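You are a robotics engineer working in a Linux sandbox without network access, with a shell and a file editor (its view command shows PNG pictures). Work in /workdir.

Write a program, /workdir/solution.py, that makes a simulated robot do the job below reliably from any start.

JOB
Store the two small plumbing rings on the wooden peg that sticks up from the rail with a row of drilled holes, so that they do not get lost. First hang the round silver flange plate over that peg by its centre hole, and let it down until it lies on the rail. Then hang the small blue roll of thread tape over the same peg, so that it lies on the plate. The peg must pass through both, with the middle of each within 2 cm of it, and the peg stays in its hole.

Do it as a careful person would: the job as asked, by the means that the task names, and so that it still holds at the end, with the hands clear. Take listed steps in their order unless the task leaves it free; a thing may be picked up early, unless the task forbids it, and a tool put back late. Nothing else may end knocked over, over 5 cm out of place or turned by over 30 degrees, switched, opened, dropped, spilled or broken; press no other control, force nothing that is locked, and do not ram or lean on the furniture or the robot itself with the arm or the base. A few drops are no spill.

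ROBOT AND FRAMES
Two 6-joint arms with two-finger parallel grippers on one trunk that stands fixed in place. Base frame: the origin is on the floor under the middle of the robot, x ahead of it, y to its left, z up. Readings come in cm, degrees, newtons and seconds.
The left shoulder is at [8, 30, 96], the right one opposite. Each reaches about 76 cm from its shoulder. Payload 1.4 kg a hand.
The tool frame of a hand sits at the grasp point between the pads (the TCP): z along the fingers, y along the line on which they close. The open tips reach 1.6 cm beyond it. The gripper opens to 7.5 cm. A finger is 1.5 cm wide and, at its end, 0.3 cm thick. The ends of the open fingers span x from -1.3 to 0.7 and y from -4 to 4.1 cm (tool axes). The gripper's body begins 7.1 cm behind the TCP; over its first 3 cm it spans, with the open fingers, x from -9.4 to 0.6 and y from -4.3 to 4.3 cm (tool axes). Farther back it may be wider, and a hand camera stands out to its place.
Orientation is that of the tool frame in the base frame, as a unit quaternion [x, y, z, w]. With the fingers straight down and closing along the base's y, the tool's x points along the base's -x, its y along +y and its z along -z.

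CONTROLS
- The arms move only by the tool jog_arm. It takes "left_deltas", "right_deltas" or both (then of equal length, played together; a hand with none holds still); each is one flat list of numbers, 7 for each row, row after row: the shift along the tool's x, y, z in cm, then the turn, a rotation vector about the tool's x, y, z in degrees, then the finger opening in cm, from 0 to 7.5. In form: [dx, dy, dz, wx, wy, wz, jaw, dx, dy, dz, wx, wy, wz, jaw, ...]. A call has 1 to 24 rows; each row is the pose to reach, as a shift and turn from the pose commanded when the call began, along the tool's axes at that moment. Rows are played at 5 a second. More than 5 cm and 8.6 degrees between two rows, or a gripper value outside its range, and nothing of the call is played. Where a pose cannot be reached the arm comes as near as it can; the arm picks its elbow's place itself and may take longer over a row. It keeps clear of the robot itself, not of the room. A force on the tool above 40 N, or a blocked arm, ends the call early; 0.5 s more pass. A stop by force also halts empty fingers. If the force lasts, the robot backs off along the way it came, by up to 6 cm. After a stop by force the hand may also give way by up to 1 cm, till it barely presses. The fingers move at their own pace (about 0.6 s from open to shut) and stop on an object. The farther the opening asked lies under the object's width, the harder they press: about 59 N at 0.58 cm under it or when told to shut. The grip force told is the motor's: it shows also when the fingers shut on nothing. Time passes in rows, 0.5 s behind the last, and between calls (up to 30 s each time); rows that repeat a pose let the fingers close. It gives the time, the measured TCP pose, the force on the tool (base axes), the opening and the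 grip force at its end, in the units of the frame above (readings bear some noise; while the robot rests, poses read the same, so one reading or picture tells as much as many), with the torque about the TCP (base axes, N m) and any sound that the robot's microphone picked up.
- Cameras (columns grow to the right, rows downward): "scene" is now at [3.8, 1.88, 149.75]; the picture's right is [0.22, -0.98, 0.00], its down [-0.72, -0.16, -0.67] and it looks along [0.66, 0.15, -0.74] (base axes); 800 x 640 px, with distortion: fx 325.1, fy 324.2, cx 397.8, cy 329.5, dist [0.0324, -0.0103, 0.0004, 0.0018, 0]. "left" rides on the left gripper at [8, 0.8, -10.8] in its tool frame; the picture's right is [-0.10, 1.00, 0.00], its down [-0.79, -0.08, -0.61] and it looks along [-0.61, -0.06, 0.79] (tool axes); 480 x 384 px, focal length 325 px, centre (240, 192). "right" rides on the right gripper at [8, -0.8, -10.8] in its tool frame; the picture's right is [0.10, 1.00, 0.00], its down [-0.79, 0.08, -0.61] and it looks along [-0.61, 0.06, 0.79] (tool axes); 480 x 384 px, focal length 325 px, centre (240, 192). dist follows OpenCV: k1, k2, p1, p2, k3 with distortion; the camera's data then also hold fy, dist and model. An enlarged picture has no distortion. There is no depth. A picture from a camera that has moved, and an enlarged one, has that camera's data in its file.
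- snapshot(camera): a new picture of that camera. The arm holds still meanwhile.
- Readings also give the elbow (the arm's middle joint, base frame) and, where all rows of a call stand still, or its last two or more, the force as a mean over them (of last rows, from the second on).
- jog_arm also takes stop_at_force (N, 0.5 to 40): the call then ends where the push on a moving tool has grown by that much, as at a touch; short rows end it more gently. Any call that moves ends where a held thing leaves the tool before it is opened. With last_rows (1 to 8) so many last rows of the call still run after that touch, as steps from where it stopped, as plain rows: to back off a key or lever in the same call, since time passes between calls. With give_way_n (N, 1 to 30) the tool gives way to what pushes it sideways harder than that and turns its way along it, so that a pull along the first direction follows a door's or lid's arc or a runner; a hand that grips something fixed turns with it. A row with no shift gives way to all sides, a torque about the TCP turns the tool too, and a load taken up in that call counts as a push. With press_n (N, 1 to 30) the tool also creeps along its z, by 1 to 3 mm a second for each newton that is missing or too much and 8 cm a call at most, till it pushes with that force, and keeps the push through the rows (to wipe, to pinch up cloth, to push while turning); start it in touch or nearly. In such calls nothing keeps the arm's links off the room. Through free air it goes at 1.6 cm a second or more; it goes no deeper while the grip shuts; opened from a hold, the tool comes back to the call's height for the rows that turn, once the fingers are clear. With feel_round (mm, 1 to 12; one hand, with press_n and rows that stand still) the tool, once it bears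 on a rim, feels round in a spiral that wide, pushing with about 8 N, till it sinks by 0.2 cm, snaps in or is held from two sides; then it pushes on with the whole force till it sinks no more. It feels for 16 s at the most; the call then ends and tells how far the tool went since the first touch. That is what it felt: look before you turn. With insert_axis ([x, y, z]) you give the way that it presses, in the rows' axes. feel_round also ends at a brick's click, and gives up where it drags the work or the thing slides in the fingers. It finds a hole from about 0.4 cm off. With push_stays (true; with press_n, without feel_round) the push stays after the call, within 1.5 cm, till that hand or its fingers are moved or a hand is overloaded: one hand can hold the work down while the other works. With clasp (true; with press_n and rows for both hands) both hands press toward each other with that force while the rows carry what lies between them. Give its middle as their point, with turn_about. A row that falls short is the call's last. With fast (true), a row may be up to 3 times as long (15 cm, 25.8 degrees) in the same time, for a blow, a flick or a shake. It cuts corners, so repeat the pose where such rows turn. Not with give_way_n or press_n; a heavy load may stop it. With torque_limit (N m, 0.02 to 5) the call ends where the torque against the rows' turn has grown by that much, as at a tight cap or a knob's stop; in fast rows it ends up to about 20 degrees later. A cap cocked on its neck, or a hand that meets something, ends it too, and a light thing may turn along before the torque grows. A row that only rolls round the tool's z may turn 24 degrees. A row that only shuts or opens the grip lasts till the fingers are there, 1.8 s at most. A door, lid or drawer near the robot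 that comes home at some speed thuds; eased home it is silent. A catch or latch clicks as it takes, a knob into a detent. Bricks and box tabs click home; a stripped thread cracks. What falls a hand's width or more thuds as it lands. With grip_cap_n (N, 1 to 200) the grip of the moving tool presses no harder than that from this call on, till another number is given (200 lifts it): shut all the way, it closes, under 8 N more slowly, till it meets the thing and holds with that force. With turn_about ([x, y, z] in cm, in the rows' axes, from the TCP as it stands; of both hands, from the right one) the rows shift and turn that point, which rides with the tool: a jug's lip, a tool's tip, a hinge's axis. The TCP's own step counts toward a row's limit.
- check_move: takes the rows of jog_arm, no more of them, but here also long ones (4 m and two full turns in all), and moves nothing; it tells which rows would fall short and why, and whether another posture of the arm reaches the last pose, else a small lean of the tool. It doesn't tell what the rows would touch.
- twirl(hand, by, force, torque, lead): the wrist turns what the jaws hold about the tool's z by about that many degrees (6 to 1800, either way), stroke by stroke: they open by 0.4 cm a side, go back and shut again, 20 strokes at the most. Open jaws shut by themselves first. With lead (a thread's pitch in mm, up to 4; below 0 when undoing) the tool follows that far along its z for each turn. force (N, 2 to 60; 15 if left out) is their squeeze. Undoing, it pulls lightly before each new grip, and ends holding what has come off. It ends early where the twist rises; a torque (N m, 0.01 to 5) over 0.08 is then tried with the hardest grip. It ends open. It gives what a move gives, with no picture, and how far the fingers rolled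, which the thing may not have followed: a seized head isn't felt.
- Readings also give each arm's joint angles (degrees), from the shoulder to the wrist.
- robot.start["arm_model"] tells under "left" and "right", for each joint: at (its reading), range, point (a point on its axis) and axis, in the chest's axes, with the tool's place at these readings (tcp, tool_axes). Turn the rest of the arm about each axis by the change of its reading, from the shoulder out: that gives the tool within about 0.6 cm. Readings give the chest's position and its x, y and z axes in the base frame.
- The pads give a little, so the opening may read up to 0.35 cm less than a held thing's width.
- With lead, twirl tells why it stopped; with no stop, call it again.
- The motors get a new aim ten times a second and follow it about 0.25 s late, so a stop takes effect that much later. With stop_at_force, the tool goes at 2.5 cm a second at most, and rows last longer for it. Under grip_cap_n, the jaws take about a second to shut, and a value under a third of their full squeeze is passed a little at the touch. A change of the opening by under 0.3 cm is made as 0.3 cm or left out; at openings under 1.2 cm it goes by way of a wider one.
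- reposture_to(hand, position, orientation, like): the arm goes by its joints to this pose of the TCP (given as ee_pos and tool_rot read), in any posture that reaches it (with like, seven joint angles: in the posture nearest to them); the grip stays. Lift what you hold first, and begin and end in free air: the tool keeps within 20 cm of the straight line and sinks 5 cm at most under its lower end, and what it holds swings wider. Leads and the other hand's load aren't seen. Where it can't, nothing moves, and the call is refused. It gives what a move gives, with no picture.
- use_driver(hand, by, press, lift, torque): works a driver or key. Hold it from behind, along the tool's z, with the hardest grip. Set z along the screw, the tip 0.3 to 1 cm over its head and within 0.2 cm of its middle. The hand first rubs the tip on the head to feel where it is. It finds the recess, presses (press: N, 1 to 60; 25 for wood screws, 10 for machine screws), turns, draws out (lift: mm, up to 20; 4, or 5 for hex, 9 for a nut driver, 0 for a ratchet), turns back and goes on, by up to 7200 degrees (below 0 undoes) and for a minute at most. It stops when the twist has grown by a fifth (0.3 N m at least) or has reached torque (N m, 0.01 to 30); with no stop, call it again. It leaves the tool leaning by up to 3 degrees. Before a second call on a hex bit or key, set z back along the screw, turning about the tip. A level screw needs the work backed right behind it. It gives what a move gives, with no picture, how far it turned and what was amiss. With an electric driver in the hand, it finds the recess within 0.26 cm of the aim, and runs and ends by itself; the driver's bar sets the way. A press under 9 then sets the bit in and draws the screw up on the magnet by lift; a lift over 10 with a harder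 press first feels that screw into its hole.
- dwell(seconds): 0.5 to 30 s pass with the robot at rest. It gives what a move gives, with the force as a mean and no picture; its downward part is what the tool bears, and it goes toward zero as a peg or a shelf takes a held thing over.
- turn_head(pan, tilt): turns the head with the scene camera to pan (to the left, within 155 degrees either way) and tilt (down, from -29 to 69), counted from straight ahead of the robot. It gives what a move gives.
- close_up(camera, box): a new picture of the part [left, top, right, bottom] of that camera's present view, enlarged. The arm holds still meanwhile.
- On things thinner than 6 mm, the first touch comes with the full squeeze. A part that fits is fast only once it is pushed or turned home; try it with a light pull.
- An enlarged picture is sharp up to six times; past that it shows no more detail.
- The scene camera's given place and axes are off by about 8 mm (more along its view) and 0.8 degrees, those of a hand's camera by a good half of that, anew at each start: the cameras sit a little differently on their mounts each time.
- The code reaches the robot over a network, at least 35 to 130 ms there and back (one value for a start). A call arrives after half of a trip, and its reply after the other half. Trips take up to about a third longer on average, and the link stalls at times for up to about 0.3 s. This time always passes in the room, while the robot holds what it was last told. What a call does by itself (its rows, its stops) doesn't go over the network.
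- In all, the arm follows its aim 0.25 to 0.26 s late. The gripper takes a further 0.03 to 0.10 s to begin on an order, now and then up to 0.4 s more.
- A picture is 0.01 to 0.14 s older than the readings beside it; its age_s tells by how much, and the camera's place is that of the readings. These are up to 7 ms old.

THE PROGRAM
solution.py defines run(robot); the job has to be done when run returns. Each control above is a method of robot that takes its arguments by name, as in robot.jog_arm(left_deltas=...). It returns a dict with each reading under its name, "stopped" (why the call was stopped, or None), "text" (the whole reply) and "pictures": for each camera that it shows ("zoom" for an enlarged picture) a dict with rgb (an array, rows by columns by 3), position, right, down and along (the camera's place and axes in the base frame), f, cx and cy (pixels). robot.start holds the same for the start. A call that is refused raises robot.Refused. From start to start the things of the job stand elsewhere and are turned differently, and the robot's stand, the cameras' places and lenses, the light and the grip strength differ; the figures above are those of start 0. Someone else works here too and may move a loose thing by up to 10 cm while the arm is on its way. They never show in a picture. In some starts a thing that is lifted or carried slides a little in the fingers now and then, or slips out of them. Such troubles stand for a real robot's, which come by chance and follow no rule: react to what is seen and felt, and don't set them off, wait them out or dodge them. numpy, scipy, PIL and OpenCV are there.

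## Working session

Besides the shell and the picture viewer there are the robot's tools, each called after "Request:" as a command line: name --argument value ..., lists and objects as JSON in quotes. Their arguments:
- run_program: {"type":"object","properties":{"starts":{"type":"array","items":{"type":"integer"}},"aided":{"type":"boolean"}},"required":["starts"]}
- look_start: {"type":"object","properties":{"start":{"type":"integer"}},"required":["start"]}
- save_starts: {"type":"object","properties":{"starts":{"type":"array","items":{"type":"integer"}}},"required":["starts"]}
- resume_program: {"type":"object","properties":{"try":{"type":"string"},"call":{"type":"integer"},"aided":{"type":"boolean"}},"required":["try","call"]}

Start 0 reads:
time: 0.0
left_ee_pos: [39.71, 30.14, 88.52]
left_tool_rot: [0.002, 1.0, 0.004, 0.001]
left_wrist_force: [-0.5, 0.0, 0.3]
left_ft_torque: [-0.01, -0.01, -0.02]
left_opening: 7.49
left_gripper_force: 0.1
left_joint angles: [0.0, 26.7, 0.0, 93.3, 59.9, 90.4, -0.2]
left_elbow: [19.89, 30.01, 119.59]
right_ee_pos: [39.95, -29.93, 88.52]
right_tool_rot: [-0.001, 1.0, 0.004, 0.005]
right_wrist_force: [0.0, -0.1, -0.1]
right_ft_torque: [0.0, 0.02, 0.02]
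right_opening: 7.49
right_gripper_force: 0.1
right_joint angles: [-0.1, 26.7, 0.0, 93.2, 59.5, 89.6, -0.3]
right_elbow: [19.9, -30.0, 119.6]
chest position: [-0.02, 0.0, 96.0]
chest axes: [[1.0, 0.0, 0.0], [0.0, 1.0, 0.0], [0.0, 0.0, 1.0]]
head pan, tilt: [12.6, 47.7]
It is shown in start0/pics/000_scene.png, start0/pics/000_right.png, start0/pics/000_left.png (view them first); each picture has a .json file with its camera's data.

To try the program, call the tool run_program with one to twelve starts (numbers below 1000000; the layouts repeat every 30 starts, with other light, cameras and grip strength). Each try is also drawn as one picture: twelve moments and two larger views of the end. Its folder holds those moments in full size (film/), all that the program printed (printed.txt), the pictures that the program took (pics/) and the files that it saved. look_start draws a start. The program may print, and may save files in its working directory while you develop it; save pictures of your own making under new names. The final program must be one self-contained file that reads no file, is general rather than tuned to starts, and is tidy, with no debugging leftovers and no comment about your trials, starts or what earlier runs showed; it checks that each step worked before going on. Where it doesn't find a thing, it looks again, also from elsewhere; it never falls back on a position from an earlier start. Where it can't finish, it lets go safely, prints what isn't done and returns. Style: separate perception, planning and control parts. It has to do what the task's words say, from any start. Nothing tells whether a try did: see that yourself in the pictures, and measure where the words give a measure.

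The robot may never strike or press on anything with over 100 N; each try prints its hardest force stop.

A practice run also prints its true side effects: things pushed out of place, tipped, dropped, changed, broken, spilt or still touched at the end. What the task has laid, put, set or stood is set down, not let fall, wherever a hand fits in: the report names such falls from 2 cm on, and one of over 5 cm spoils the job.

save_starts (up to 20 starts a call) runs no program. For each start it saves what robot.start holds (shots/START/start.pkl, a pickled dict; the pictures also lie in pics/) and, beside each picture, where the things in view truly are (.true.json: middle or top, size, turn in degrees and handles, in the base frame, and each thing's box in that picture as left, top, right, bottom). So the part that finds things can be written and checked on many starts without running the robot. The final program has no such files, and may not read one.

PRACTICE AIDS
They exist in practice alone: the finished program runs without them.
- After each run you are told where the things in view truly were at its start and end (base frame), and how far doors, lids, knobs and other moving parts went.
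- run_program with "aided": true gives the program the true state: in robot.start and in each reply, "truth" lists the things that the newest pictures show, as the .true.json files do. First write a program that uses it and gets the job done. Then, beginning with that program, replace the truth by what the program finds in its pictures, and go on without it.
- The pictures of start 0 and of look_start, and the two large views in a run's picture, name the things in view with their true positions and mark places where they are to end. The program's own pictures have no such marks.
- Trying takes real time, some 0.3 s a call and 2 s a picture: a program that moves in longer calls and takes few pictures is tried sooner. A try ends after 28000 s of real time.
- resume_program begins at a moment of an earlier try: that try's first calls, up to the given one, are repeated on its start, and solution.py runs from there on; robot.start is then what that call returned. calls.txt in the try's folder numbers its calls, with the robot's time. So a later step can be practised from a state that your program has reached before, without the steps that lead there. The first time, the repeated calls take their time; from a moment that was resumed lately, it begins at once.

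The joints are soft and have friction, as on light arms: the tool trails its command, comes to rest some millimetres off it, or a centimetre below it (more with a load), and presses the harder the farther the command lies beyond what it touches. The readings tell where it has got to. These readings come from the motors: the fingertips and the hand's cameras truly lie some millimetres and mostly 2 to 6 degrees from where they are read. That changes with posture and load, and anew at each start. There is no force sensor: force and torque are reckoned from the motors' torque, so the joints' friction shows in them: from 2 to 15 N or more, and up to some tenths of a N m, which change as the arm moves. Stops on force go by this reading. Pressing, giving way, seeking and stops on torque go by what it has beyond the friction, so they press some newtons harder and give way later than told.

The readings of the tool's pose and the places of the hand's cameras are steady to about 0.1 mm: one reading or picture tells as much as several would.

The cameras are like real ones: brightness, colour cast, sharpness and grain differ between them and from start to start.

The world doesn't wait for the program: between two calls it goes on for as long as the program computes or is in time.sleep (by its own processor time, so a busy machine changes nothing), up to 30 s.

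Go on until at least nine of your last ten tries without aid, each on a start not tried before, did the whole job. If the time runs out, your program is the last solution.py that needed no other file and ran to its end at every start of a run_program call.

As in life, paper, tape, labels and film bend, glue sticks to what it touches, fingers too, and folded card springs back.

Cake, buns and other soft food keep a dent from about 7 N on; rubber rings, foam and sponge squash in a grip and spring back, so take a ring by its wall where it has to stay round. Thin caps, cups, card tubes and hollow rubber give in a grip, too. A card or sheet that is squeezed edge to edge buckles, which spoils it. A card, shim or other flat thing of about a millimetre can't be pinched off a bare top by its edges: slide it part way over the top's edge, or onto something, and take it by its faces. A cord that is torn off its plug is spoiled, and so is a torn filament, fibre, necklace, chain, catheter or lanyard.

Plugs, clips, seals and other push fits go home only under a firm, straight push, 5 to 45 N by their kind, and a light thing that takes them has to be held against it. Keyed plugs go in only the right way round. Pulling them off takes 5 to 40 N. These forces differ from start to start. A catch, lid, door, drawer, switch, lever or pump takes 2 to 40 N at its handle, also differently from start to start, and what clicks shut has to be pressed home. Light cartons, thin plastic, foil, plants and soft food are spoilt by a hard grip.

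```bash
cd /workdir; ls -laR . | head -50; cat start0/pics/*.json; nproc; free -g; python3 -c "import cv2, numpy, scipy, sys; print(cv2.__version__, numpy.__version__, scipy.__version__, sys.version)"
```

```text
.:
total 16
drwxr-xr-x  4 agent agent 4096 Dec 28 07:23 .
drwxr-xr-x 22 root  root  4096 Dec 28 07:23 ..
drwxr-xr-x  2 agent agent 4096 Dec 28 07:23 pics
drwxr-xr-x  3 agent agent 4096 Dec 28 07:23 start0

./pics:
total 8
drwxr-xr-x 2 agent agent 4096 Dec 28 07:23 .
drwxr-xr-x 4 agent agent 4096 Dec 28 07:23 ..

./start0:
total 12
drwxr-xr-x 3 agent agent 4096 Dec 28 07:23 .
drwxr-xr-x 4 agent agent 4096 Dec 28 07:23 ..
drwxr-xr-x 2 agent agent 4096 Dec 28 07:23 pics

./start0/pics:
total 1260
drwxr-xr-x 2 agent agent   4096 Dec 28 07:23 .
drwxr-xr-x 3 agent agent   4096 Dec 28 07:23 ..
-rw-r--r-- 1 agent agent    195 Jan  1  1970 000_left.json
-rw-r--r-- 1 agent agent 247946 Jan  1  1970 000_left.png
-rw-r--r-- 1 agent agent    193 Jan  1  1970 000_right.json
-rw-r--r-- 1 agent agent 215218 Jan  1  1970 000_right.png
-rw-r--r-- 1 agent agent    269 Jan  1  1970 000_scene.json
-rw-r--r-- 1 agent agent 802203 Jan  1  1970 000_scene.png
{"position": [31.76, 30.9, 99.28], "right": [0.1014, 0.9948, 0.0055], "down": [0.7862, -0.0836, 0.6124], "along": [0.6096, -0.0578, -0.7906], "f": 325.0, "cx": 240.0, "cy": 192.0, "age_s": 0.037}{"position": [31.84, -30.91, 99.19], "right": [-0.0998, 0.995, 0.005], "down": [0.781, 0.0753, 0.6201], "along": [0.6166, 0.0659, -0.7846], "f": 325.0, "cx": 240.0, "cy": 192.0, "age_s": 0.037}{"position": [3.8, 1.88, 149.75], "right": [0.2179, -0.976, 0.0], "down": [-0.722, -0.1612, -0.6728], "along": [0.6566, 0.1466, -0.7398], "f": 325.1, "cx": 397.8, "cy": 329.5, "fy": 324.2, "dist": [0.0324, -0.0103, 0.0004, 0.0018, 0], "model": "radial",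 "age_s": 0.053}2
               total        used        free      shared  buff/cache   available
Mem:               3           0           3           0           0           3
Swap:              0           0           0
4.12.0 2.3.5 1.16.1 3.13.15 (main, Aug  5 2026, 12:25:43) [GCC 15.3.0]
```

View /workdir/start0/pics/000_scene.png

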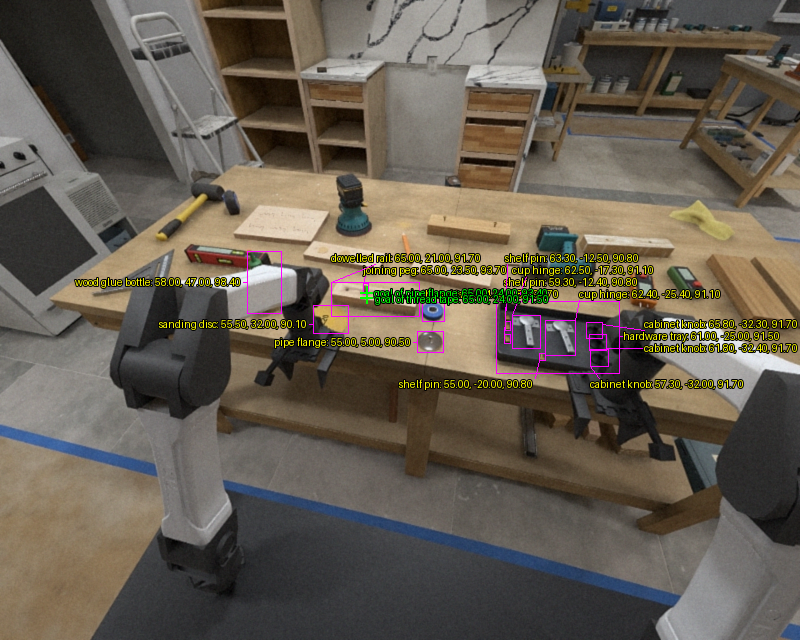

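View /workdir/start0/pics/000_right.png

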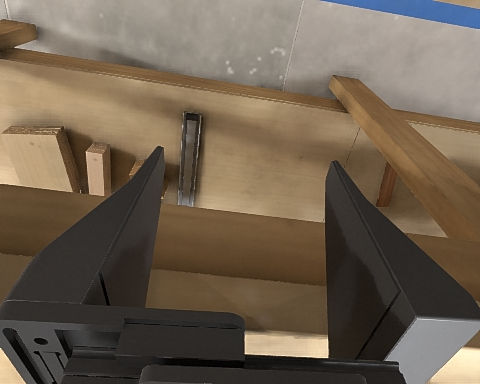

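View /workdir/start0/pics/000_left.png

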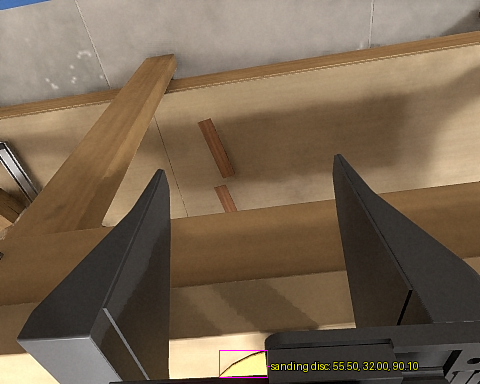

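Request:
save_starts --starts '[0,1,2,3,4,5,6,7,8,9,10,11,12,13,14,15,16,17,18,19]'

```text
shots/0: start.pkl, pics/000_scene.true.json, pics/000_right.true.json, pics/000_left.true.json
shots/1: start.pkl, pics/000_scene.true.json, pics/000_right.true.json, pics/000_left.true.json
shots/2: start.pkl, pics/000_scene.true.json, pics/000_right.true.json, pics/000_left.true.json
shots/3: start.pkl, pics/000_scene.true.json, pics/000_right.true.json, pics/000_left.true.json
shots/4: start.pkl, pics/000_scene.true.json, pics/000_right.true.json, pics/000_left.true.json
shots/5: start.pkl, pics/000_scene.true.json, pics/000_right.true.json, pics/000_left.true.json
shots/6: start.pkl, pics/000_scene.true.json, pics/000_right.true.json, pics/000_left.true.json
shots/7: start.pkl, pics/000_scene.true.json, pics/000_right.true.json, pics/000_left.true.json
shots/8: start.pkl, pics/000_scene.true.json, pics/000_right.true.json, pics/000_left.true.json
shots/9: start.pkl, pics/000_scene.true.json, pics/000_right.true.json, pics/000_left.true.json
shots/10: start.pkl, pics/000_scene.true.json, pics/000_right.true.json, pics/000_left.true.json
shots/11: start.pkl, pics/000_scene.true.json, pics/000_right.true.json, pics/000_left.true.json
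shots/12: start.pkl, pics/000_scene.true.json, pics/000_right.true.json, pics/000_left.true.json
shots/13: start.pkl, pics/000_scene.true.json, pics/000_right.true.json, pics/000_left.true.json
shots/14: start.pkl, pics/000_scene.true.json, pics/000_right.true.json, pics/000_left.true.json
shots/15: start.pkl, pics/000_scene.true.json, pics/000_right.true.json, pics/000_left.true.json
shots/16: start.pkl, pics/000_scene.true.json, pics/000_right.true.json, pics/000_left.true.json
shots/17: start.pkl, pics/000_scene.true.json, pics/000_right.true.json, pics/000_left.true.json
shots/18: start.pkl, pics/000_scene.true.json, pics/000_right.true.json, pics/000_left.true.json
shots/19: start.pkl, pics/000_scene.true.json, pics/000_right.true.json, pics/000_left.true.json
```

```bash
cd /workdir; ls -R shots/0; cat shots/0/pics/000_scene.true.json; python3 -c "
import pickle
d=pickle.load(open('shots/0/start.pkl','rb'))
for k,v in d.items():
    if k=='pictures':
        for c,p in v.items(): print(c,{a:(b.shape if a=='rgb' else b) for a,b in p.items()})
    else: print(k,':',v)
"
```

```text
shots/0:
pics
start.pkl

shots/0/pics:
000_left.json
000_left.png
000_left.true.json
000_right.json
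000_right.png
000_right.true.json
000_scene.json
000_scene.png
000_scene.true.json
{"time_s": 0.0, "things": [{"name": "pipe flange", "centre": [55.0, 5.0, 90.5], "size": [6.2, 6.2, 0.9], "yaw": 0.0, "tilt": 0, "foot_top_z": [90.0, 90.9], "box": [417, 331, 443, 352]}, {"name": "fitter's bench top", "top": [93.0, 5.0, 90.0], "size": [196.0, 86.0], "yaw": 90.0}, {"name": "thread tape", "centre": [64.5, 5.8, 90.7], "size": [5.4, 5.4, 1.5], "yaw": -92.0, "tilt": 0, "foot_top_z": [90.0, 91.5], "box": [422, 302, 444, 321]}, {"name": "sanding disc", "centre": [55.5, 32.0, 90.1], "size": [12.5, 12.5, 0.2], "yaw": 0.0, "tilt": 0, "foot_top_z": [90.0, 90.2], "box": [313, 305, 348, 333]}, {"name": "cabinet knob", "centre": [57.3, -32.0, 91.7], "size": [3.2, 3.2, 2.7], "yaw": 65.0, "tilt": 0, "foot_top_z": [90.4, 93.1], "box": [590, 349, 608, 366]}, {"name": "shelf pin", "centre": [55.0, -20.0, 90.8], "size": [2.7, 1.2, 0.8], "yaw": 178.0, "tilt": 0, "foot_top_z": [90.4, 91.2], "box": [539, 353, 545, 360]}, {"name": "hardware tray", "centre": [61.0, -25.0, 91.5], "size": [30.0, 17.0, 3.0], "yaw": 90.0, "tilt": 0, "foot_top_z": [90.0, 93.0], "box": [496, 301, 619, 373]}, {"name": "cabinet knob", "centre": [61.8, -32.4, 91.7], "size": [3.2, 3.2, 2.7], "yaw": 93.0, "tilt": 0, "foot_top_z": [90.4, 93.1], "box": [589, 334, 606, 350]}, {"name": "cup hinge", "centre": [62.4, -25.4, 91.1], "size": [10.0, 6.2, 1.4], "yaw": -171.0, "tilt": 0, "foot_top_z": [90.4, 91.8], "box": [545, 320, 575, 355]}, {"name": "wood glue bottle", "centre": [58.0, 47.0, 98.4], "size": [5.2, 5.2, 16.8], "yaw": 60.0, "tilt": 0, "foot_top_z": [90.0, 106.8], "box": [247, 251, 281, 313]}, {"name": "shelf pin", "centre": [59.3, -12.4, 90.8], "size": [2.7, 1.2, 0.8], "yaw": -163.0, "tilt": 0, "foot_top_z": [90.4, 91.2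], "box": [504, 334, 510, 343]}, {"name": "cabinet knob", "centre": [65.8, -32.3, 91.7], "size": [3.2, 3.2, 2.7], "yaw": 95.0, "tilt": 0, "foot_top_z": [90.4, 93.1], "box": [586, 322, 602, 338]}, {"name": "joining peg", "centre": [65.0, 23.5, 93.7], "size": [1.0, 1.0, 5.0], "yaw": 0.0, "tilt": 0, "foot_top_z": [91.2, 96.2], "box": [363, 283, 368, 294]}, {"name": "cup hinge", "centre": [62.5, -17.3, 91.1], "size": [10.0, 6.2, 1.4], "yaw": -177.0, "tilt": 0, "foot_top_z": [90.4, 91.8], "box": [512, 315, 540, 348]}, {"name": "dowelled rail", "centre": [65.0, 21.0, 91.7], "size": [22.0, 5.0, 3.4], "yaw": 90.0, "tilt": 0, "foot_top_z": [90.0, 93.4], "box": [331, 282, 419, 316]}, {"name": "shelf pin", "centre": [63.3, -12.5, 90.8], "size": [2.7, 1.2, 0.8], "yaw": -171.0, "tilt": 0, "foot_top_z": [90.4, 91.2], "box": [505, 321, 510, 330]}]}stopped : None
text : time: 0.0
left_ee_pos: [39.71, 30.14, 88.52]
left_tool_rot: [0.002, 1.0, 0.004, 0.001]
left_wrist_force: [-0.5, 0.0, 0.3]
left_ft_torque: [-0.01, -0.01, -0.02]
left_opening: 7.49
left_gripper_force: 0.1
left_joint angles: [0.0, 26.7, 0.0, 93.3, 59.9, 90.4, -0.2]
left_elbow: [19.89, 30.01, 119.59]
right_ee_pos: [39.95, -29.93, 88.52]
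right_tool_rot: [-0.001, 1.0, 0.004, 0.005]
right_wrist_force: [0.0, -0.1, -0.1]
right_ft_torque: [0.0, 0.02, 0.02]
right_opening: 7.49
right_gripper_force: 0.1
right_joint angles: [-0.1, 26.7, 0.0, 93.2, 59.5, 89.6, -0.3]
right_elbow: [19.9, -30.0, 119.6]
chest position: [-0.02, 0.0, 96.0]
chest axes: [[1.0, 0.0, 0.0], [0.0, 1.0, 0.0], [0.0, 0.0, 1.0]]
head pan, tilt: [12.6, 47.7]
time : 0.0
left_ee_pos : [39.71, 30.14, 88.52]
left_tool_rot : [0.002, 1.0, 0.004, 0.001]
left_wrist_force : [-0.5, 0.0, 0.3]
left_ft_torque : [-0.01, -0.01, -0.02]
left_opening : 7.49
left_gripper_force : 0.1
left_joint angles : [0.0, 26.7, 0.0, 93.3, 59.9, 90.4, -0.2]
left_elbow : [19.89, 30.01, 119.59]
right_ee_pos : [39.95, -29.93, 88.52]
right_tool_rot : [-0.001, 1.0, 0.004, 0.005]
right_wrist_force : [0.0, -0.1, -0.1]
right_ft_torque : [0.0, 0.02, 0.02]
right_opening : 7.49
right_gripper_force : 0.1
right_joint angles : [-0.1, 26.7, 0.0, 93.2, 59.5, 89.6, -0.3]
right_elbow : [19.9, -30.0, 119.6]
chest position : [-0.02, 0.0, 96.0]
chest axes : [[1.0, 0.0, 0.0], [0.0, 1.0, 0.0], [0.0, 0.0, 1.0]]
head pan, tilt : [12.6, 47.7]
scene {'position': array([  3.8 ,   1.88, 149.75]), 'right': array([ 0.2179, -0.976 ,  0.    ]), 'down': array([-0.722 , -0.1612, -0.6728]), 'along': array([ 0.6566,  0.1466, -0.7398]), 'f': 325.1, 'cx': 397.8, 'cy': 329.5, 'fy': 324.2, 'dist': array([ 0.0324, -0.0103,  0.0004,  0.0018,  0.    ]), 'model': 'radial', 'age_s': 0.053, 'rgb': (640, 800, 3)}
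right {'position': array([ 31.84, -30.91,  99.19]), 'right': array([-0.0998,  0.995 ,  0.005 ]), 'down': array([0.781 , 0.0753, 0.6201]), 'along': array([ 0.6166,  0.0659, -0.7846]), 'f': 325.0, 'cx': 240.0, 'cy': 192.0, 'age_s': 0.037, 'rgb': (384, 480, 3)}
left {'position': array([31.76, 30.9 , 99.28]), 'right': array([0.1014, 0.9948, 0.0055]), 'down': array([ 0.7862, -0.0836,  0.6124]), 'along': array([ 0.6096, -0.0578, -0.7906]), 'f': 325.0, 'cx': 240.0, 'cy': 192.0, 'age_s': 0.037, 'rgb': (384, 480, 3)}
arm_model : {'left': {'at': [-0.03, 26.68, 0.0, 93.27, 59.95, 90.41, -0.25], 'range': [[-148.0, 173.0], [-88.0, 118.0], [0.0, 0.0], [2.0, 175.0], [-88.0, 88.0], [2.0, 178.0], [-118.0, 118.0]], 'point': [[6.0, 30.0, -4.09], [8.0, 30.0, 0.0], [8.0, 30.0, 0.0], [19.85, 30.01, 23.59], [44.08, 30.02, 16.56], [48.04, 30.03, 9.17], [44.1, 30.05, 5.63]], 'axis': [[0.0, 0.0, -1.0], [-0.0006, 1.0, 0.0], [0.0, 0.0, 0.0], [-0.0006, 1.0, 0.0], [-0.0006, 1.0, 0.0], [1.0, 0.0006, 0.0019], [-0.0019, -0.0072, 1.0]], 'slides': [False, False, False, False, False, False, False], 'tcp': [39.72, 30.16, -7.48], 'tool_axes': [[-1.0, 0.0037, -0.0018], [0.0037, 1.0, 0.0072], [0.0019, 0.0072, -1.0]]}, 'right': {'at': [-0.11, 26.7, 0.0, 93.18, 59.52, 89.57, -0.25], 'range': [[-148.0, 173.0], [-88.0, 118.0], [0.0, 0.0], [2.0, 175.0], [-88.0, 88.0], [2.0, 178.0], [-118.0, 118.0]], 'point': [[6.0, -30.0, -4.09], [8.0, -30.0, 0.0], [8.0, -30.0, 0.0], [19.86, -30.03, 23.58], [44.09, -30.07, 16.58], [48.12, -30.08, 9.22], [44.21, -30.05, 5.65]], 'axis': [[0.0, 0.0, 1.0], [0.002, 1.0, 0.0], [0.0, 0.0, 0.0], [0.002, 1.0, 0.0], [0.002, 1.0, 0.0], [-0.9999, 0.002, -0.0104], [0.0104, 0.0075, -0.9999]], 'slides': [False, False, False, False, False, False, False], 'tcp': [39.95, -29.96, -7.49], 'tool_axes':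 [[-0.9999, -0.0024, -0.0105], [-0.0025, 1.0, 0.0075], [0.0104, 0.0075, -0.9999]]}}
```

Request:
save_starts --starts '[20,21,22,23,24,25,26,27,28,29]'

```text
shots/20: start.pkl, pics/000_scene.true.json, pics/000_right.true.json, pics/000_left.true.json
shots/21: start.pkl, pics/000_scene.true.json, pics/000_right.true.json, pics/000_left.true.json
shots/22: start.pkl, pics/000_scene.true.json, pics/000_right.true.json, pics/000_left.true.json
shots/23: start.pkl, pics/000_scene.true.json, pics/000_right.true.json, pics/000_left.true.json
shots/24: start.pkl, pics/000_scene.true.json, pics/000_right.true.json, pics/000_left.true.json
shots/25: start.pkl, pics/000_scene.true.json, pics/000_right.true.json, pics/000_left.true.json
shots/26: start.pkl, pics/000_scene.true.json, pics/000_right.true.json, pics/000_left.true.json
shots/27: start.pkl, pics/000_scene.true.json, pics/000_right.true.json, pics/000_left.true.json
shots/28: start.pkl, pics/000_scene.true.json, pics/000_right.true.json, pics/000_left.true.json
shots/29: start.pkl, pics/000_scene.true.json, pics/000_right.true.json, pics/000_left.true.json
```

```bash
cd /workdir; cat > list.py <<'E'
import json,pickle,sys,os
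for s in sorted(map(int,os.listdir('shots'))):
    t=json.load(open(f'shots/{s}/pics/000_scene.true.json'))['things']
    d=pickle.load(open(f'shots/{s}/start.pkl','rb'))
    print('==',s,d['head pan, tilt'],d['left_ee_pos'],d['right_ee_pos'],d['chest position'], d['pictures']['scene']['f'], d['pictures']['scene']['position'])
    for n in ["fitter's bench top",'pipe flange','thread tape','joining peg','dowelled rail','wood glue bottle','sanding disc','hardware tray']:
        for x in t:
            if x['name']==n: print('   ',n,x.get('centre',x.get('top')),x['size'],x['yaw'])
    print('    others',sorted(set(x['name'] for x in t)-set(["fitter's bench top",'pipe flange','thread tape','joining peg','dowelled rail','wood glue bottle','sanding disc','hardware tray','cabinet knob','shelf pin','cup hinge'])))
E
python3 list.py
```

```text
== 0 [12.6, 47.7] [39.71, 30.14, 88.52] [39.95, -29.93, 88.52] [-0.02, 0.0, 96.0] 325.1 [  3.8    1.88 149.75]
    fitter's bench top [93.0, 5.0, 90.0] [196.0, 86.0] 90.0
    pipe flange [55.0, 5.0, 90.5] [6.2, 6.2, 0.9] 0.0
    thread tape [64.5, 5.8, 90.7] [5.4, 5.4, 1.5] -92.0
    joining peg [65.0, 23.5, 93.7] [1.0, 1.0, 5.0] 0.0
    dowelled rail [65.0, 21.0, 91.7] [22.0, 5.0, 3.4] 90.0
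    wood glue bottle [58.0, 47.0, 98.4] [5.2, 5.2, 16.8] 60.0
    sanding disc [55.5, 32.0, 90.1] [12.5, 12.5, 0.2] 0.0
    hardware tray [61.0, -25.0, 91.5] [30.0, 17.0, 3.0] 90.0
    others []
== 1 [21.5, 38.0] [39.71, 29.97, 88.48] [39.81, -29.72, 88.43] [0.0, -0.02, 96.01] 415.9 [  4.2    3.46 151.29]
    fitter's bench top [98.0, 5.0, 90.0] [196.0, 86.0] 90.0
    pipe flange [60.0, 5.0, 90.5] [6.2, 6.2, 0.9] 0.0
    thread tape [57.2, 12.4, 90.7] [5.4, 5.4, 1.5] -89.0
    joining peg [70.0, 23.5, 93.7] [1.0, 1.0, 5.0] 0.0
    dowelled rail [70.0, 21.0, 91.7] [22.0, 5.0, 3.4] 90.0
    wood glue bottle [63.0, 47.0, 98.4] [5.2, 5.2, 16.8] 60.0
    sanding disc [60.5, 32.0, 90.1] [12.5, 12.5, 0.2] 0.0
    hardware tray [66.0, -25.0, 91.5] [30.0, 17.0, 3.0] 90.0
    others []
== 2 [20.3, 45.0] [39.72, 30.02, 88.49] [39.57, -30.06, 88.44] [-0.01, -0.0, 96.01] 348.5 [  3.72   3.07 150.17]
    fitter's bench top [98.0, 5.0, 90.0] [196.0, 86.0] 90.0
    pipe flange [60.0, 5.0, 90.5] [6.2, 6.2, 0.9] 0.0
    thread tape [57.7, 20.9, 90.7] [5.4, 5.4, 1.5] 95.0
    joining peg [70.0, 23.5, 93.7] [1.0, 1.0, 5.0] 0.0
    wood glue bottle [63.0, 47.0, 98.4] [5.2, 5.2, 16.8] 60.0
    sanding disc [60.5, 32.0, 90.1] [12.5, 12.5, 0.2] 0.0
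    hardware tray [66.0, -25.0, 91.5] [30.0, 17.0, 3.0] 90.0
    others []
== 3 [10.9, 47.1] [39.95, 30.29, 88.7] [39.85, -29.99, 88.57] [0.0, -0.0, 96.0] 397.6 [  3.92   1.64 149.85]
    fitter's bench top [98.0, 0.0, 90.0] [196.0, 86.0] 90.0
    pipe flange [60.0, 0.0, 90.5] [6.2, 6.2, 0.9] 0.0
    thread tape [60.9, 9.9, 90.7] [5.4, 5.4, 1.5] 141.0
    joining peg [70.0, 18.5, 93.7] [1.0, 1.0, 5.0] 0.0
    dowelled rail [70.0, 16.0, 91.7] [22.0, 5.0, 3.4] 90.0
    wood glue bottle [63.0, 42.0, 98.4] [5.2, 5.2, 16.8] 60.0
    sanding disc [60.5, 27.0, 90.1] [12.5, 12.5, 0.2] 0.0
    hardware tray [66.0, -30.0, 91.5] [30.0, 17.0, 3.0] 90.0
    others ['drawer pull']
== 4 [2.1, 58.5] [39.77, 30.11, 88.53] [39.4, -30.1, 88.48] [0.01, -0.0, 95.99] 351.5 [  2.78   0.27 148.24]
    fitter's bench top [93.0, 0.0, 90.0] [196.0, 86.0] 90.0
    pipe flange [55.0, 0.0, 90.5] [6.2, 6.2, 0.9] 0.0
    thread tape [50.7, 11.8, 90.7] [5.4, 5.4, 1.5] 128.0
    joining peg [65.0, 18.5, 93.7] [1.0, 1.0, 5.0] 0.0
    dowelled rail [65.0, 16.0, 91.7] [22.0, 5.0, 3.4] 90.0
    wood glue bottle [58.0, 42.0, 98.4] [5.2, 5.2, 16.8] 60.0
    sanding disc [55.5, 27.0, 90.1] [12.5, 12.5, 0.2] 0.0
    sanding disc [58.0, 56.0, 90.1] [12.5, 12.5, 0.2] 0.0
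    hardware tray [61.0, -30.0, 91.5] [30.0, 17.0, 3.0] 90.0
    others []
== 5 [15.9, 45.7] [39.67, 29.74, 88.69] [39.77, -29.93, 88.43] [-0.0, 0.0, 95.99] 313.4 [  3.87   2.41 150.06]
    fitter's bench top [93.0, 0.0, 90.0] [196.0, 86.0] 90.0
    pipe flange [55.0, 0.0, 90.5] [6.2, 6.2, 0.9] 0.0
    thread tape [56.6, 14.8, 90.7] [5.4, 5.4, 1.5] -112.0
    joining peg [65.0, 18.5, 93.7] [1.0, 1.0, 5.0] 0.0
    dowelled rail [65.0, 16.0, 91.7] [22.0, 5.0, 3.4] 90.0
    wood glue bottle [58.0, 42.0, 98.4] [5.2, 5.2, 16.8] 60.0
    sanding disc [55.5, 27.0, 90.1] [12.5, 12.5, 0.2] 0.0
    hardware tray [61.0, -30.0, 91.5] [30.0, 17.0, 3.0] 90.0
    others ['drawer pull']
== 6 [18.1, 45.5] [39.79, 29.78, 88.62] [39.75, -30.05, 88.42] [0.01, -0.0, 96.0] 386.7 [  3.78   2.74 150.08]
    fitter's bench top [98.0, 5.0, 90.0] [196.0, 86.0] 90.0
    pipe flange [60.0, 5.0, 90.5] [6.2, 6.2, 0.9] 0.0
    thread tape [60.2, 21.2, 90.7] [5.4, 5.4, 1.5] -46.0
    joining peg [70.0, 23.5, 93.7] [1.0, 1.0, 5.0] 0.0
    wood glue bottle [63.0, 47.0, 98.4] [5.2, 5.2, 16.8] 60.0
    sanding disc [60.5, 32.0, 90.1] [12.5, 12.5, 0.2] 0.0
    hardware tray [66.0, -25.0, 91.5] [30.0, 17.0, 3.0] 90.0
    others []
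== 7 [15.1, 49.7] [39.72, 30.09, 88.59] [39.84, -30.13, 88.42] [-0.02, 0.0, 96.0] 320.7 [  3.51   2.19 149.45]
    fitter's bench top [93.0, 0.0, 90.0] [196.0, 86.0] 90.0
    pipe flange [55.0, 0.0, 90.5] [6.2, 6.2, 0.9] 0.0
    thread tape [56.9, 14.3, 90.7] [5.4, 5.4, 1.5] -169.0
    joining peg [65.0, 18.5, 93.7] [1.0, 1.0, 5.0] 0.0
    dowelled rail [65.0, 16.0, 91.7] [22.0, 5.0, 3.4] 90.0
    wood glue bottle [58.0, 42.0, 98.4] [5.2, 5.2, 16.8] 60.0
    sanding disc [55.5, 27.0, 90.1] [12.5, 12.5, 0.2] 0.0
    hardware tray [61.0, -30.0, 91.5] [30.0, 17.0, 3.0] 90.0
    others []
== 8 [13.8, 50.2] [39.38, 30.3, 89.04] [39.6, -29.73, 88.4] [0.0, -0.01, 96.01] 412.8 [  3.51   2.   149.39]
    fitter's bench top [93.0, 0.0, 90.0] [196.0, 86.0] 90.0
    pipe flange [55.0, 0.0, 90.5] [6.2, 6.2, 0.9] 0.0
    thread tape [53.4, 8.7, 90.7] [5.4, 5.4, 1.5] -170.0
    joining peg [65.0, 18.5, 93.7] [1.0, 1.0, 5.0] 0.0
    dowelled rail [65.0, 16.0, 91.7] [22.0, 5.0, 3.4] 90.0
    wood glue bottle [58.0, 42.0, 98.4] [5.2, 5.2, 16.8] 60.0
    sanding disc [55.5, 27.0, 90.1] [12.5, 12.5, 0.2] 0.0
    hardware tray [61.0, -30.0, 91.5] [30.0, 17.0, 3.0] 90.0
    others ['digital level button']
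== 9 [-4.0, 53.6] [39.81, 29.99, 88.53] [39.45, -29.75, 88.41] [0.01, 0.0, 95.98] 394.9 [  3.59  -0.56 148.56]
    fitter's bench top [93.0, -5.0, 90.0] [196.0, 86.0] 90.0
    pipe flange [55.0, -5.0, 90.5] [6.2, 6.2, 0.9] 0.0
    thread tape [51.2, 5.9, 90.7] [5.4, 5.4, 1.5] -130.0
    joining peg [65.0, 13.5, 93.7] [1.0, 1.0, 5.0] 0.0
    dowelled rail [65.0, 11.0, 91.7] [22.0, 5.0, 3.4] 90.0
    wood glue bottle [58.0, 37.0, 98.4] [5.2, 5.2, 16.8] 60.0
    sanding disc [55.5, 22.0, 90.1] [12.5, 12.5, 0.2] 0.0
    sanding disc [58.0, 51.0, 90.1] [12.5, 12.5, 0.2] 0.0
    hardware tray [61.0, -35.0, 91.5] [30.0, 17.0, 3.0] 90.0
    others ['digital level button']
== 10 [-3.4, 40.7] [39.7, 29.99, 88.54] [39.8, -29.92, 88.47] [0.02, 0.0, 96.01] 308.4 [  4.63  -0.55 150.84]
    fitter's bench top [98.0, 5.0, 90.0] [196.0, 86.0] 90.0
    pipe flange [60.0, 5.0, 90.5] [6.2, 6.2, 0.9] 0.0
    thread tape [61.7, 17.0, 90.7] [5.4, 5.4, 1.5] -78.0
    joining peg [70.0, 23.5, 93.7] [1.0, 1.0, 5.0] 0.0
    dowelled rail [70.0, 21.0, 91.7] [22.0, 5.0, 3.4] 90.0
    wood glue bottle [63.0, 47.0, 98.4] [5.2, 5.2, 16.8] 60.0
    sanding disc [60.5, 32.0, 90.1] [12.5, 12.5, 0.2] 0.0
    hardware tray [66.0, -25.0, 91.5] [30.0, 17.0, 3.0] 90.0
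    others []
== 11 [7.5, 52.5] [39.73, 29.96, 88.52] [39.9, -29.76, 88.42] [0.0, -0.01, 96.01] 326.9 [  3.43   1.05 149.05]
    fitter's bench top [93.0, 0.0, 90.0] [196.0, 86.0] 90.0
    pipe flange [55.0, 0.0, 90.5] [6.2, 6.2, 0.9] 0.0
    thread tape [57.4, 14.5, 90.7] [5.4, 5.4, 1.5] -177.0
    joining peg [65.0, 18.5, 93.7] [1.0, 1.0, 5.0] 0.0
    dowelled rail [65.0, 16.0, 91.7] [22.0, 5.0, 3.4] 90.0
    wood glue bottle [58.0, 42.0, 98.4] [5.2, 5.2, 16.8] 60.0
    sanding disc [55.5, 27.0, 90.1] [12.5, 12.5, 0.2] 0.0
    hardware tray [61.0, -30.0, 91.5] [30.0, 17.0, 3.0] 90.0
    others ['digital level button', 'filled rail']
== 12 [20.3, 47.6] [39.68, 29.75, 88.38] [39.93, -30.16, 88.43] [-0.0, -0.01, 96.0] 382.1 [  3.49   3.   149.77]
    fitter's bench top [93.0, 0.0, 90.0] [196.0, 86.0] 90.0
    pipe flange [55.0, 0.0, 90.5] [6.2, 6.2, 0.9] 0.0
    thread tape [57.1, 13.3, 90.7] [5.4, 5.4, 1.5] -47.0
    joining peg [65.0, 18.5, 93.7] [1.0, 1.0, 5.0] 0.0
    dowelled rail [65.0, 16.0, 91.7] [22.0, 5.0, 3.4] 90.0
    wood glue bottle [58.0, 42.0, 98.4] [5.2, 5.2, 16.8] 60.0
    sanding disc [55.5, 27.0, 90.1] [12.5, 12.5, 0.2] 0.0
    hardware tray [61.0, -30.0, 91.5] [30.0, 17.0, 3.0] 90.0
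    others []
== 13 [-3.4, 58.3] [39.82, 29.96, 88.48] [39.96, -29.76, 88.45] [-0.01, 0.0, 96.0] 317.9 [  2.79  -0.44 148.27]
    fitter's bench top [93.0, 0.0, 90.0] [196.0, 86.0] 90.0
    pipe flange [55.0, 0.0, 90.5] [6.2, 6.2, 0.9] 0.0
    thread tape [56.3, 15.5, 90.7] [5.4, 5.4, 1.5] -174.0
    joining peg [65.0, 18.5, 93.7] [1.0, 1.0, 5.0] 0.0
    dowelled rail [65.0, 16.0, 91.7] [22.0, 5.0, 3.4] 90.0
    wood glue bottle [58.0, 42.0, 98.4] [5.2, 5.2, 16.8] 60.0
    sanding disc [55.5, 27.0, 90.1] [12.5, 12.5, 0.2] 0.0
    sanding disc [58.0, 56.0, 90.1] [12.5, 12.5, 0.2] 0.0
    hardware tray [61.0, -30.0, 91.5] [30.0, 17.0, 3.0] 90.0
    others ['digital level button']
== 14 [3.9, 48.7] [39.94, 29.95, 88.53] [39.78, -30.23, 88.43] [-0.0, -0.0, 96.01] 335.2 [  3.89   0.59 149.6 ]
    fitter's bench top [93.0, -5.0, 90.0] [196.0, 86.0] 90.0
    pipe flange [55.0, -5.0, 90.5] [6.2, 6.2, 0.9] 0.0
    thread tape [52.7, 6.0, 90.7] [5.4, 5.4, 1.5] 153.0
    joining peg [65.0, 13.5, 93.7] [1.0, 1.0, 5.0] 0.0
    dowelled rail [65.0, 11.0, 91.7] [22.0, 5.0, 3.4] 90.0
    sanding disc [55.5, 22.0, 90.1] [12.5, 12.5, 0.2] 0.0
    sanding disc [58.0, 51.0, 90.1] [12.5, 12.5, 0.2] 0.0
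    hardware tray [61.0, -35.0, 91.5] [30.0, 17.0, 3.0] 90.0
    others ['digital level button']
== 15 [5.9, 40.1] [39.79, 30.11, 88.5] [39.46, -30.0, 88.46] [0.03, 0.01, 96.0] 419.6 [  4.65   0.96 150.95]
    fitter's bench top [98.0, -5.0, 90.0] [196.0, 86.0] 90.0
    pipe flange [60.0, -5.0, 90.5] [6.2, 6.2, 0.9] 0.0
    thread tape [56.1, 10.2, 90.7] [5.4, 5.4, 1.5] 42.0
    joining peg [70.0, 13.5, 93.7] [1.0, 1.0, 5.0] 0.0
    dowelled rail [70.0, 11.0, 91.7] [22.0, 5.0, 3.4] 90.0
    wood glue bottle [63.0, 37.0, 98.4] [5.2, 5.2, 16.8] 60.0
    sanding disc [60.5, 22.0, 90.1] [12.5, 12.5, 0.2] 0.0
    hardware tray [66.0, -35.0, 91.5] [30.0, 17.0, 3.0] 90.0
    others []
== 16 [-0.7, 41.0] [39.63, 30.0, 88.66] [39.35, -30.13, 88.44] [0.0, -0.0, 96.0] 364.1 [ 4.620e+00 -1.200e-01  1.508e+02]
    fitter's bench top [93.0, -5.0, 90.0] [196.0, 86.0] 90.0
    pipe flange [55.0, -5.0, 90.5] [6.2, 6.2, 0.9] 0.0
    thread tape [56.2, 7.5, 90.7] [5.4, 5.4, 1.5] -115.0
    joining peg [65.0, 13.5, 93.7] [1.0, 1.0, 5.0] 0.0
    dowelled rail [65.0, 11.0, 91.7] [22.0, 5.0, 3.4] 90.0
    wood glue bottle [58.0, 37.0, 98.4] [5.2, 5.2, 16.8] 60.0
    sanding disc [55.5, 22.0, 90.1] [12.5, 12.5, 0.2] 0.0
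    sanding disc [58.0, 51.0, 90.1] [12.5, 12.5, 0.2] 0.0
    hardware tray [61.0, -35.0, 91.5] [30.0, 17.0, 3.0] 90.0
    others ['digital level button']
== 17 [-12.1, 35.2] [39.92, 30.1, 88.57] [39.57, -30.28, 88.45] [-0.01, 0.0, 96.01] 324.7 [  4.83  -2.02 151.74]
    fitter's bench top [93.0, -5.0, 90.0] [196.0, 86.0] 90.0
    pipe flange [55.0, -5.0, 90.5] [6.2, 6.2, 0.9] 0.0
    thread tape [57.4, 7.4, 90.7] [5.4, 5.4, 1.5] 107.0
    joining peg [65.0, 13.5, 93.7] [1.0, 1.0, 5.0] 0.0
    dowelled rail [65.0, 11.0, 91.7] [22.0, 5.0, 3.4] 90.0
    wood glue bottle [58.0, 37.0, 98.4] [5.2, 5.2, 16.8] 60.0
    sanding disc [55.5, 22.0, 90.1] [12.5, 12.5, 0.2] 0.0
    sanding disc [58.0, 51.0, 90.1] [12.5, 12.5, 0.2] 0.0
    hardware tray [61.0, -35.0, 91.5] [30.0, 17.0, 3.0] 90.0
    others ['digital level button']
== 18 [-1.8, 49.1] [39.83, 30.06, 88.6] [39.38, -30.17, 88.46] [0.0, 0.0, 96.0] 397.1 [  3.86  -0.26 149.54]
    fitter's bench top [98.0, -5.0, 90.0] [196.0, 86.0] 90.0
    pipe flange [60.0, -5.0, 90.5] [6.2, 6.2, 0.9] 0.0
    thread tape [58.7, 5.6, 90.7] [5.4, 5.4, 1.5] 44.0
    joining peg [70.0, 13.5, 93.7] [1.0, 1.0, 5.0] 0.0
    dowelled rail [70.0, 11.0, 91.7] [22.0, 5.0, 3.4] 90.0
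    wood glue bottle [63.0, 37.0, 98.4] [5.2, 5.2, 16.8] 60.0
    sanding disc [60.5, 22.0, 90.1] [12.5, 12.5, 0.2] 0.0
    sanding disc [63.0, 51.0, 90.1] [12.5, 12.5, 0.2] 0.0
    hardware tray [66.0, -35.0, 91.5] [30.0, 17.0, 3.0] 90.0
    others []
== 19 [1.9, 36.9] [39.66, 29.75, 88.58] [39.86, -30.13, 88.47] [-0.01, 0.02, 96.0] 308.7 [  4.93   0.32 151.46]
    fitter's bench top [93.0, 0.0, 90.0] [196.0, 86.0] 90.0
    pipe flange [55.0, 0.0, 90.5] [6.2, 6.2, 0.9] 0.0
    thread tape [57.3, 11.5, 90.7] [5.4, 5.4, 1.5] -171.0
    joining peg [65.0, 18.5, 93.7] [1.0, 1.0, 5.0] 0.0
    dowelled rail [65.0, 16.0, 91.7] [22.0, 5.0, 3.4] 90.0
    wood glue bottle [58.0, 42.0, 98.4] [5.2, 5.2, 16.8] 60.0
    sanding disc [55.5, 27.0, 90.1] [12.5, 12.5, 0.2] 0.0
    hardware tray [61.0, -30.0, 91.5] [30.0, 17.0, 3.0] 90.0
    others ['drawer pull']
== 20 [7.3, 38.7] [39.38, 30.05, 89.12] [39.64, -30.05, 88.47] [0.01, 0.0, 95.99] 375.5 [  4.73   1.19 151.17]
    fitter's bench top [93.0, 0.0, 90.0] [196.0, 86.0] 90.0
    pipe flange [55.0, 0.0, 90.5] [6.2, 6.2, 0.9] 0.0
    thread tape [55.8, 13.3, 90.7] [5.4, 5.4, 1.5] -175.0
    joining peg [65.0, 18.5, 93.7] [1.0, 1.0, 5.0] 0.0
    dowelled rail [65.0, 16.0, 91.7] [22.0, 5.0, 3.4] 90.0
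    wood glue bottle [58.0, 42.0, 98.4] [5.2, 5.2, 16.8] 60.0
    sanding disc [55.5, 27.0, 90.1] [12.5, 12.5, 0.2] 0.0
    hardware tray [61.0, -30.0, 91.5] [30.0, 17.0, 3.0] 90.0
    others ['drawer pull']
== 21 [23.0, 55.3] [39.8, 29.82, 88.64] [39.78, -30.02, 88.57] [-0.0, -0.02, 96.02] 311.2 [  2.56   3.04 148.67]
    fitter's bench top [93.0, 0.0, 90.0] [196.0, 86.0] 90.0
    pipe flange [55.0, 0.0, 90.5] [6.2, 6.2, 0.9] 0.0
    thread tape [53.6, 17.1, 90.7] [5.4, 5.4, 1.5] 89.0
    joining peg [65.0, 18.5, 93.7] [1.0, 1.0, 5.0] 0.0
    dowelled rail [65.0, 16.0, 91.7] [22.0, 5.0, 3.4] 90.0
    wood glue bottle [58.0, 42.0, 98.4] [5.2, 5.2, 16.8] 60.0
    sanding disc [55.5, 27.0, 90.1] [12.5, 12.5, 0.2] 0.0
    hardware tray [61.0, -30.0, 91.5] [30.0, 17.0, 3.0] 90.0
    others ['digital level button', 'filled rail']
== 22 [-4.2, 48.0] [39.75, 30.13, 88.56] [39.69, -30.13, 88.47] [0.01, -0.01, 96.01] 327.4 [  3.96  -0.62 149.71]
    fitter's bench top [93.0, 0.0, 90.0] [196.0, 86.0] 90.0
    pipe flange [55.0, 0.0, 90.5] [6.2, 6.2, 0.9] 0.0
    thread tape [50.5, 15.7, 90.7] [5.4, 5.4, 1.5] 162.0
    joining peg [65.0, 18.5, 93.7] [1.0, 1.0, 5.0] 0.0
    dowelled rail [65.0, 16.0, 91.7] [22.0, 5.0, 3.4] 90.0
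    wood glue bottle [58.0, 42.0, 98.4] [5.2, 5.2, 16.8] 60.0
    sanding disc [55.5, 27.0, 90.1] [12.5, 12.5, 0.2] 0.0
    hardware tray [61.0, -30.0, 91.5] [30.0, 17.0, 3.0] 90.0
    others ['digital level button', 'drawer pull']
== 23 [0.4, 56.4] [39.85, 30.03, 88.56] [39.76, -30.08, 88.44] [0.0, -0.01, 96.0] 375.9 [3.0500e+00 6.0000e-02 1.4852e+02]
    fitter's bench top [93.0, 0.0, 90.0] [196.0, 86.0] 90.0
    pipe flange [55.0, 0.0, 90.5] [6.2, 6.2, 0.9] 0.0
    thread tape [50.6, 12.3, 90.7] [5.4, 5.4, 1.5] -147.0
    joining peg [65.0, 18.5, 93.7] [1.0, 1.0, 5.0] 0.0
    dowelled rail [65.0, 16.0, 91.7] [22.0, 5.0, 3.4] 90.0
    wood glue bottle [58.0, 42.0, 98.4] [5.2, 5.2, 16.8] 60.0
    sanding disc [55.5, 27.0, 90.1] [12.5, 12.5, 0.2] 0.0
    sanding disc [58.0, 56.0, 90.1] [12.5, 12.5, 0.2] 0.0
    hardware tray [61.0, -30.0, 91.5] [30.0, 17.0, 3.0] 90.0
    others ['digital level button']
== 24 [10.5, 50.2] [39.77, 30.08, 88.72] [39.87, -30.07, 88.59] [-0.02, -0.01, 96.02] 363.6 [  3.6    1.52 149.37]
    fitter's bench top [93.0, -5.0, 90.0] [196.0, 86.0] 90.0
    pipe flange [55.0, -5.0, 90.5] [6.2, 6.2, 0.9] 0.0
    thread tape [51.3, 8.0, 90.7] [5.4, 5.4, 1.5] 19.0
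    joining peg [65.0, 13.5, 93.7] [1.0, 1.0, 5.0] 0.0
    dowelled rail [65.0, 11.0, 91.7] [22.0, 5.0, 3.4] 90.0
    wood glue bottle [58.0, 37.0, 98.4] [5.2, 5.2, 16.8] 60.0
    sanding disc [55.5, 22.0, 90.1] [12.5, 12.5, 0.2] 0.0
    sanding disc [58.0, 51.0, 90.1] [12.5, 12.5, 0.2] 0.0
    hardware tray [61.0, -35.0, 91.5] [30.0, 17.0, 3.0] 90.0
    others []
== 25 [11.1, 35.7] [39.34, 29.97, 88.97] [39.52, -30.25, 88.43] [-0.02, 0.0, 96.0] 332.0 [  4.84   1.85 151.68]
    fitter's bench top [93.0, -5.0, 90.0] [196.0, 86.0] 90.0
    pipe flange [55.0, -5.0, 90.5] [6.2, 6.2, 0.9] 0.0
    thread tape [57.4, 4.0, 90.7] [5.4, 5.4, 1.5] -172.0
    joining peg [65.0, 13.5, 93.7] [1.0, 1.0, 5.0] 0.0
    dowelled rail [65.0, 11.0, 91.7] [22.0, 5.0, 3.4] 90.0
    wood glue bottle [58.0, 37.0, 98.4] [5.2, 5.2, 16.8] 60.0
    sanding disc [55.5, 22.0, 90.1] [12.5, 12.5, 0.2] 0.0
    hardware tray [61.0, -35.0, 91.5] [30.0, 17.0, 3.0] 90.0
    others ['digital level button', 'drawer pull']
== 26 [11.5, 57.5] [39.76, 29.95, 88.53] [39.8, -30.07, 88.45] [0.0, 0.0, 96.0] 328.4 [  2.76   1.49 148.37]
    fitter's bench top [93.0, -5.0, 90.0] [196.0, 86.0] 90.0
    pipe flange [55.0, -5.0, 90.5] [6.2, 6.2, 0.9] 0.0
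    thread tape [54.9, 7.9, 90.7] [5.4, 5.4, 1.5] -168.0
    joining peg [65.0, 13.5, 93.7] [1.0, 1.0, 5.0] 0.0
    dowelled rail [65.0, 11.0, 91.7] [22.0, 5.0, 3.4] 90.0
    wood glue bottle [58.0, 37.0, 98.4] [5.2, 5.2, 16.8] 60.0
    sanding disc [55.5, 22.0, 90.1] [12.5, 12.5, 0.2] 0.0
    sanding disc [58.0, 51.0, 90.1] [12.5, 12.5, 0.2] 0.0
    hardware tray [61.0, -35.0, 91.5] [30.0, 17.0, 3.0] 90.0
    others []
== 27 [7.8, 50.6] [39.76, 30.1, 88.49] [39.59, -30.25, 88.44] [0.02, -0.01, 96.0] 380.5 [  3.62   1.13 149.32]
    fitter's bench top [98.0, 0.0, 90.0] [196.0, 86.0] 90.0
    pipe flange [60.0, 0.0, 90.5] [6.2, 6.2, 0.9] 0.0
    thread tape [58.8, 15.0, 90.7] [5.4, 5.4, 1.5] 34.0
    joining peg [70.0, 18.5, 93.7] [1.0, 1.0, 5.0] 0.0
    dowelled rail [70.0, 16.0, 91.7] [22.0, 5.0, 3.4] 90.0
    wood glue bottle [63.0, 42.0, 98.4] [5.2, 5.2, 16.8] 60.0
    sanding disc [60.5, 27.0, 90.1] [12.5, 12.5, 0.2] 0.0
    hardware tray [66.0, -30.0, 91.5] [30.0, 17.0, 3.0] 90.0
    others []
== 28 [11.7, 55.5] [39.67, 30.04, 88.53] [39.48, -30.08, 88.47] [0.0, 0.01, 96.0] 395.4 [  2.99   1.57 148.64]
    fitter's bench top [93.0, 0.0, 90.0] [196.0, 86.0] 90.0
    pipe flange [55.0, 0.0, 90.5] [6.2, 6.2, 0.9] 0.0
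    thread tape [50.7, 17.0, 90.7] [5.4, 5.4, 1.5] 82.0
    joining peg [65.0, 18.5, 93.7] [1.0, 1.0, 5.0] 0.0
    dowelled rail [65.0, 16.0, 91.7] [22.0, 5.0, 3.4] 90.0
    wood glue bottle [58.0, 42.0, 98.4] [5.2, 5.2, 16.8] 60.0
    sanding disc [55.5, 27.0, 90.1] [12.5, 12.5, 0.2] 0.0
    hardware tray [61.0, -30.0, 91.5] [30.0, 17.0, 3.0] 90.0
    others []
== 29 [12.5, 45.4] [39.79, 30.05, 88.58] [39.38, -30.1, 88.47] [-0.01, 0.01, 95.99] 414.8 [  4.02   1.92 150.1 ]
    fitter's bench top [93.0, -5.0, 90.0] [196.0, 86.0] 90.0
    pipe flange [55.0, -5.0, 90.5] [6.2, 6.2, 0.9] 0.0
    thread tape [55.8, 8.5, 90.7] [5.4, 5.4, 1.5] 7.0
    joining peg [65.0, 13.5, 93.7] [1.0, 1.0, 5.0] 0.0
    dowelled rail [65.0, 11.0, 91.7] [22.0, 5.0, 3.4] 90.0
    wood glue bottle [58.0, 37.0, 98.4] [5.2, 5.2, 16.8] 60.0
    sanding disc [55.5, 22.0, 90.1] [12.5, 12.5, 0.2] 0.0
    sanding disc [58.0, 51.0, 90.1] [12.5, 12.5, 0.2] 0.0
    hardware tray [61.0, -35.0, 91.5] [30.0, 17.0, 3.0] 90.0
    others ['digital level button']
```

```bash
cd /workdir; cat > mont.py <<'E'
import json,pickle,sys,os,cv2,numpy as np
ims=[]
for s in map(int,sys.argv[1:]):
    d=pickle.load(open(f'shots/{s}/start.pkl','rb'))
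    t=json.load(open(f'shots/{s}/pics/000_scene.true.json'))['things']
    b=[x for x in t if x['name']=='pipe flange'][0]['box']
    cx,cy=(b[0]+b[2])//2,(b[1]+b[3])//2
    im=d['pictures']['scene']['rgb']
    im=cv2.copyMakeBorder(im,200,200,200,200,0)
    c=im[cy+200-110:cy+200+40,cx+200-170:cx+200+70]
    c=cv2.resize(c,None,fx=2,fy=2,interpolation=cv2.INTER_CUBIC)
    cv2.putText(c,str(s),(5,20),0,0.7,(255,255,0),2)
    ims.append(c)
rows=[np.hstack(ims[i:i+3]) for i in range(0,len(ims),3)]
cv2.imwrite('pics/m.png',np.vstack(rows)[:,:,::-1])
E
python3 mont.py 0 1 2 3 4 5 6 9 10 17 21 28
```

```text
(no output)
```

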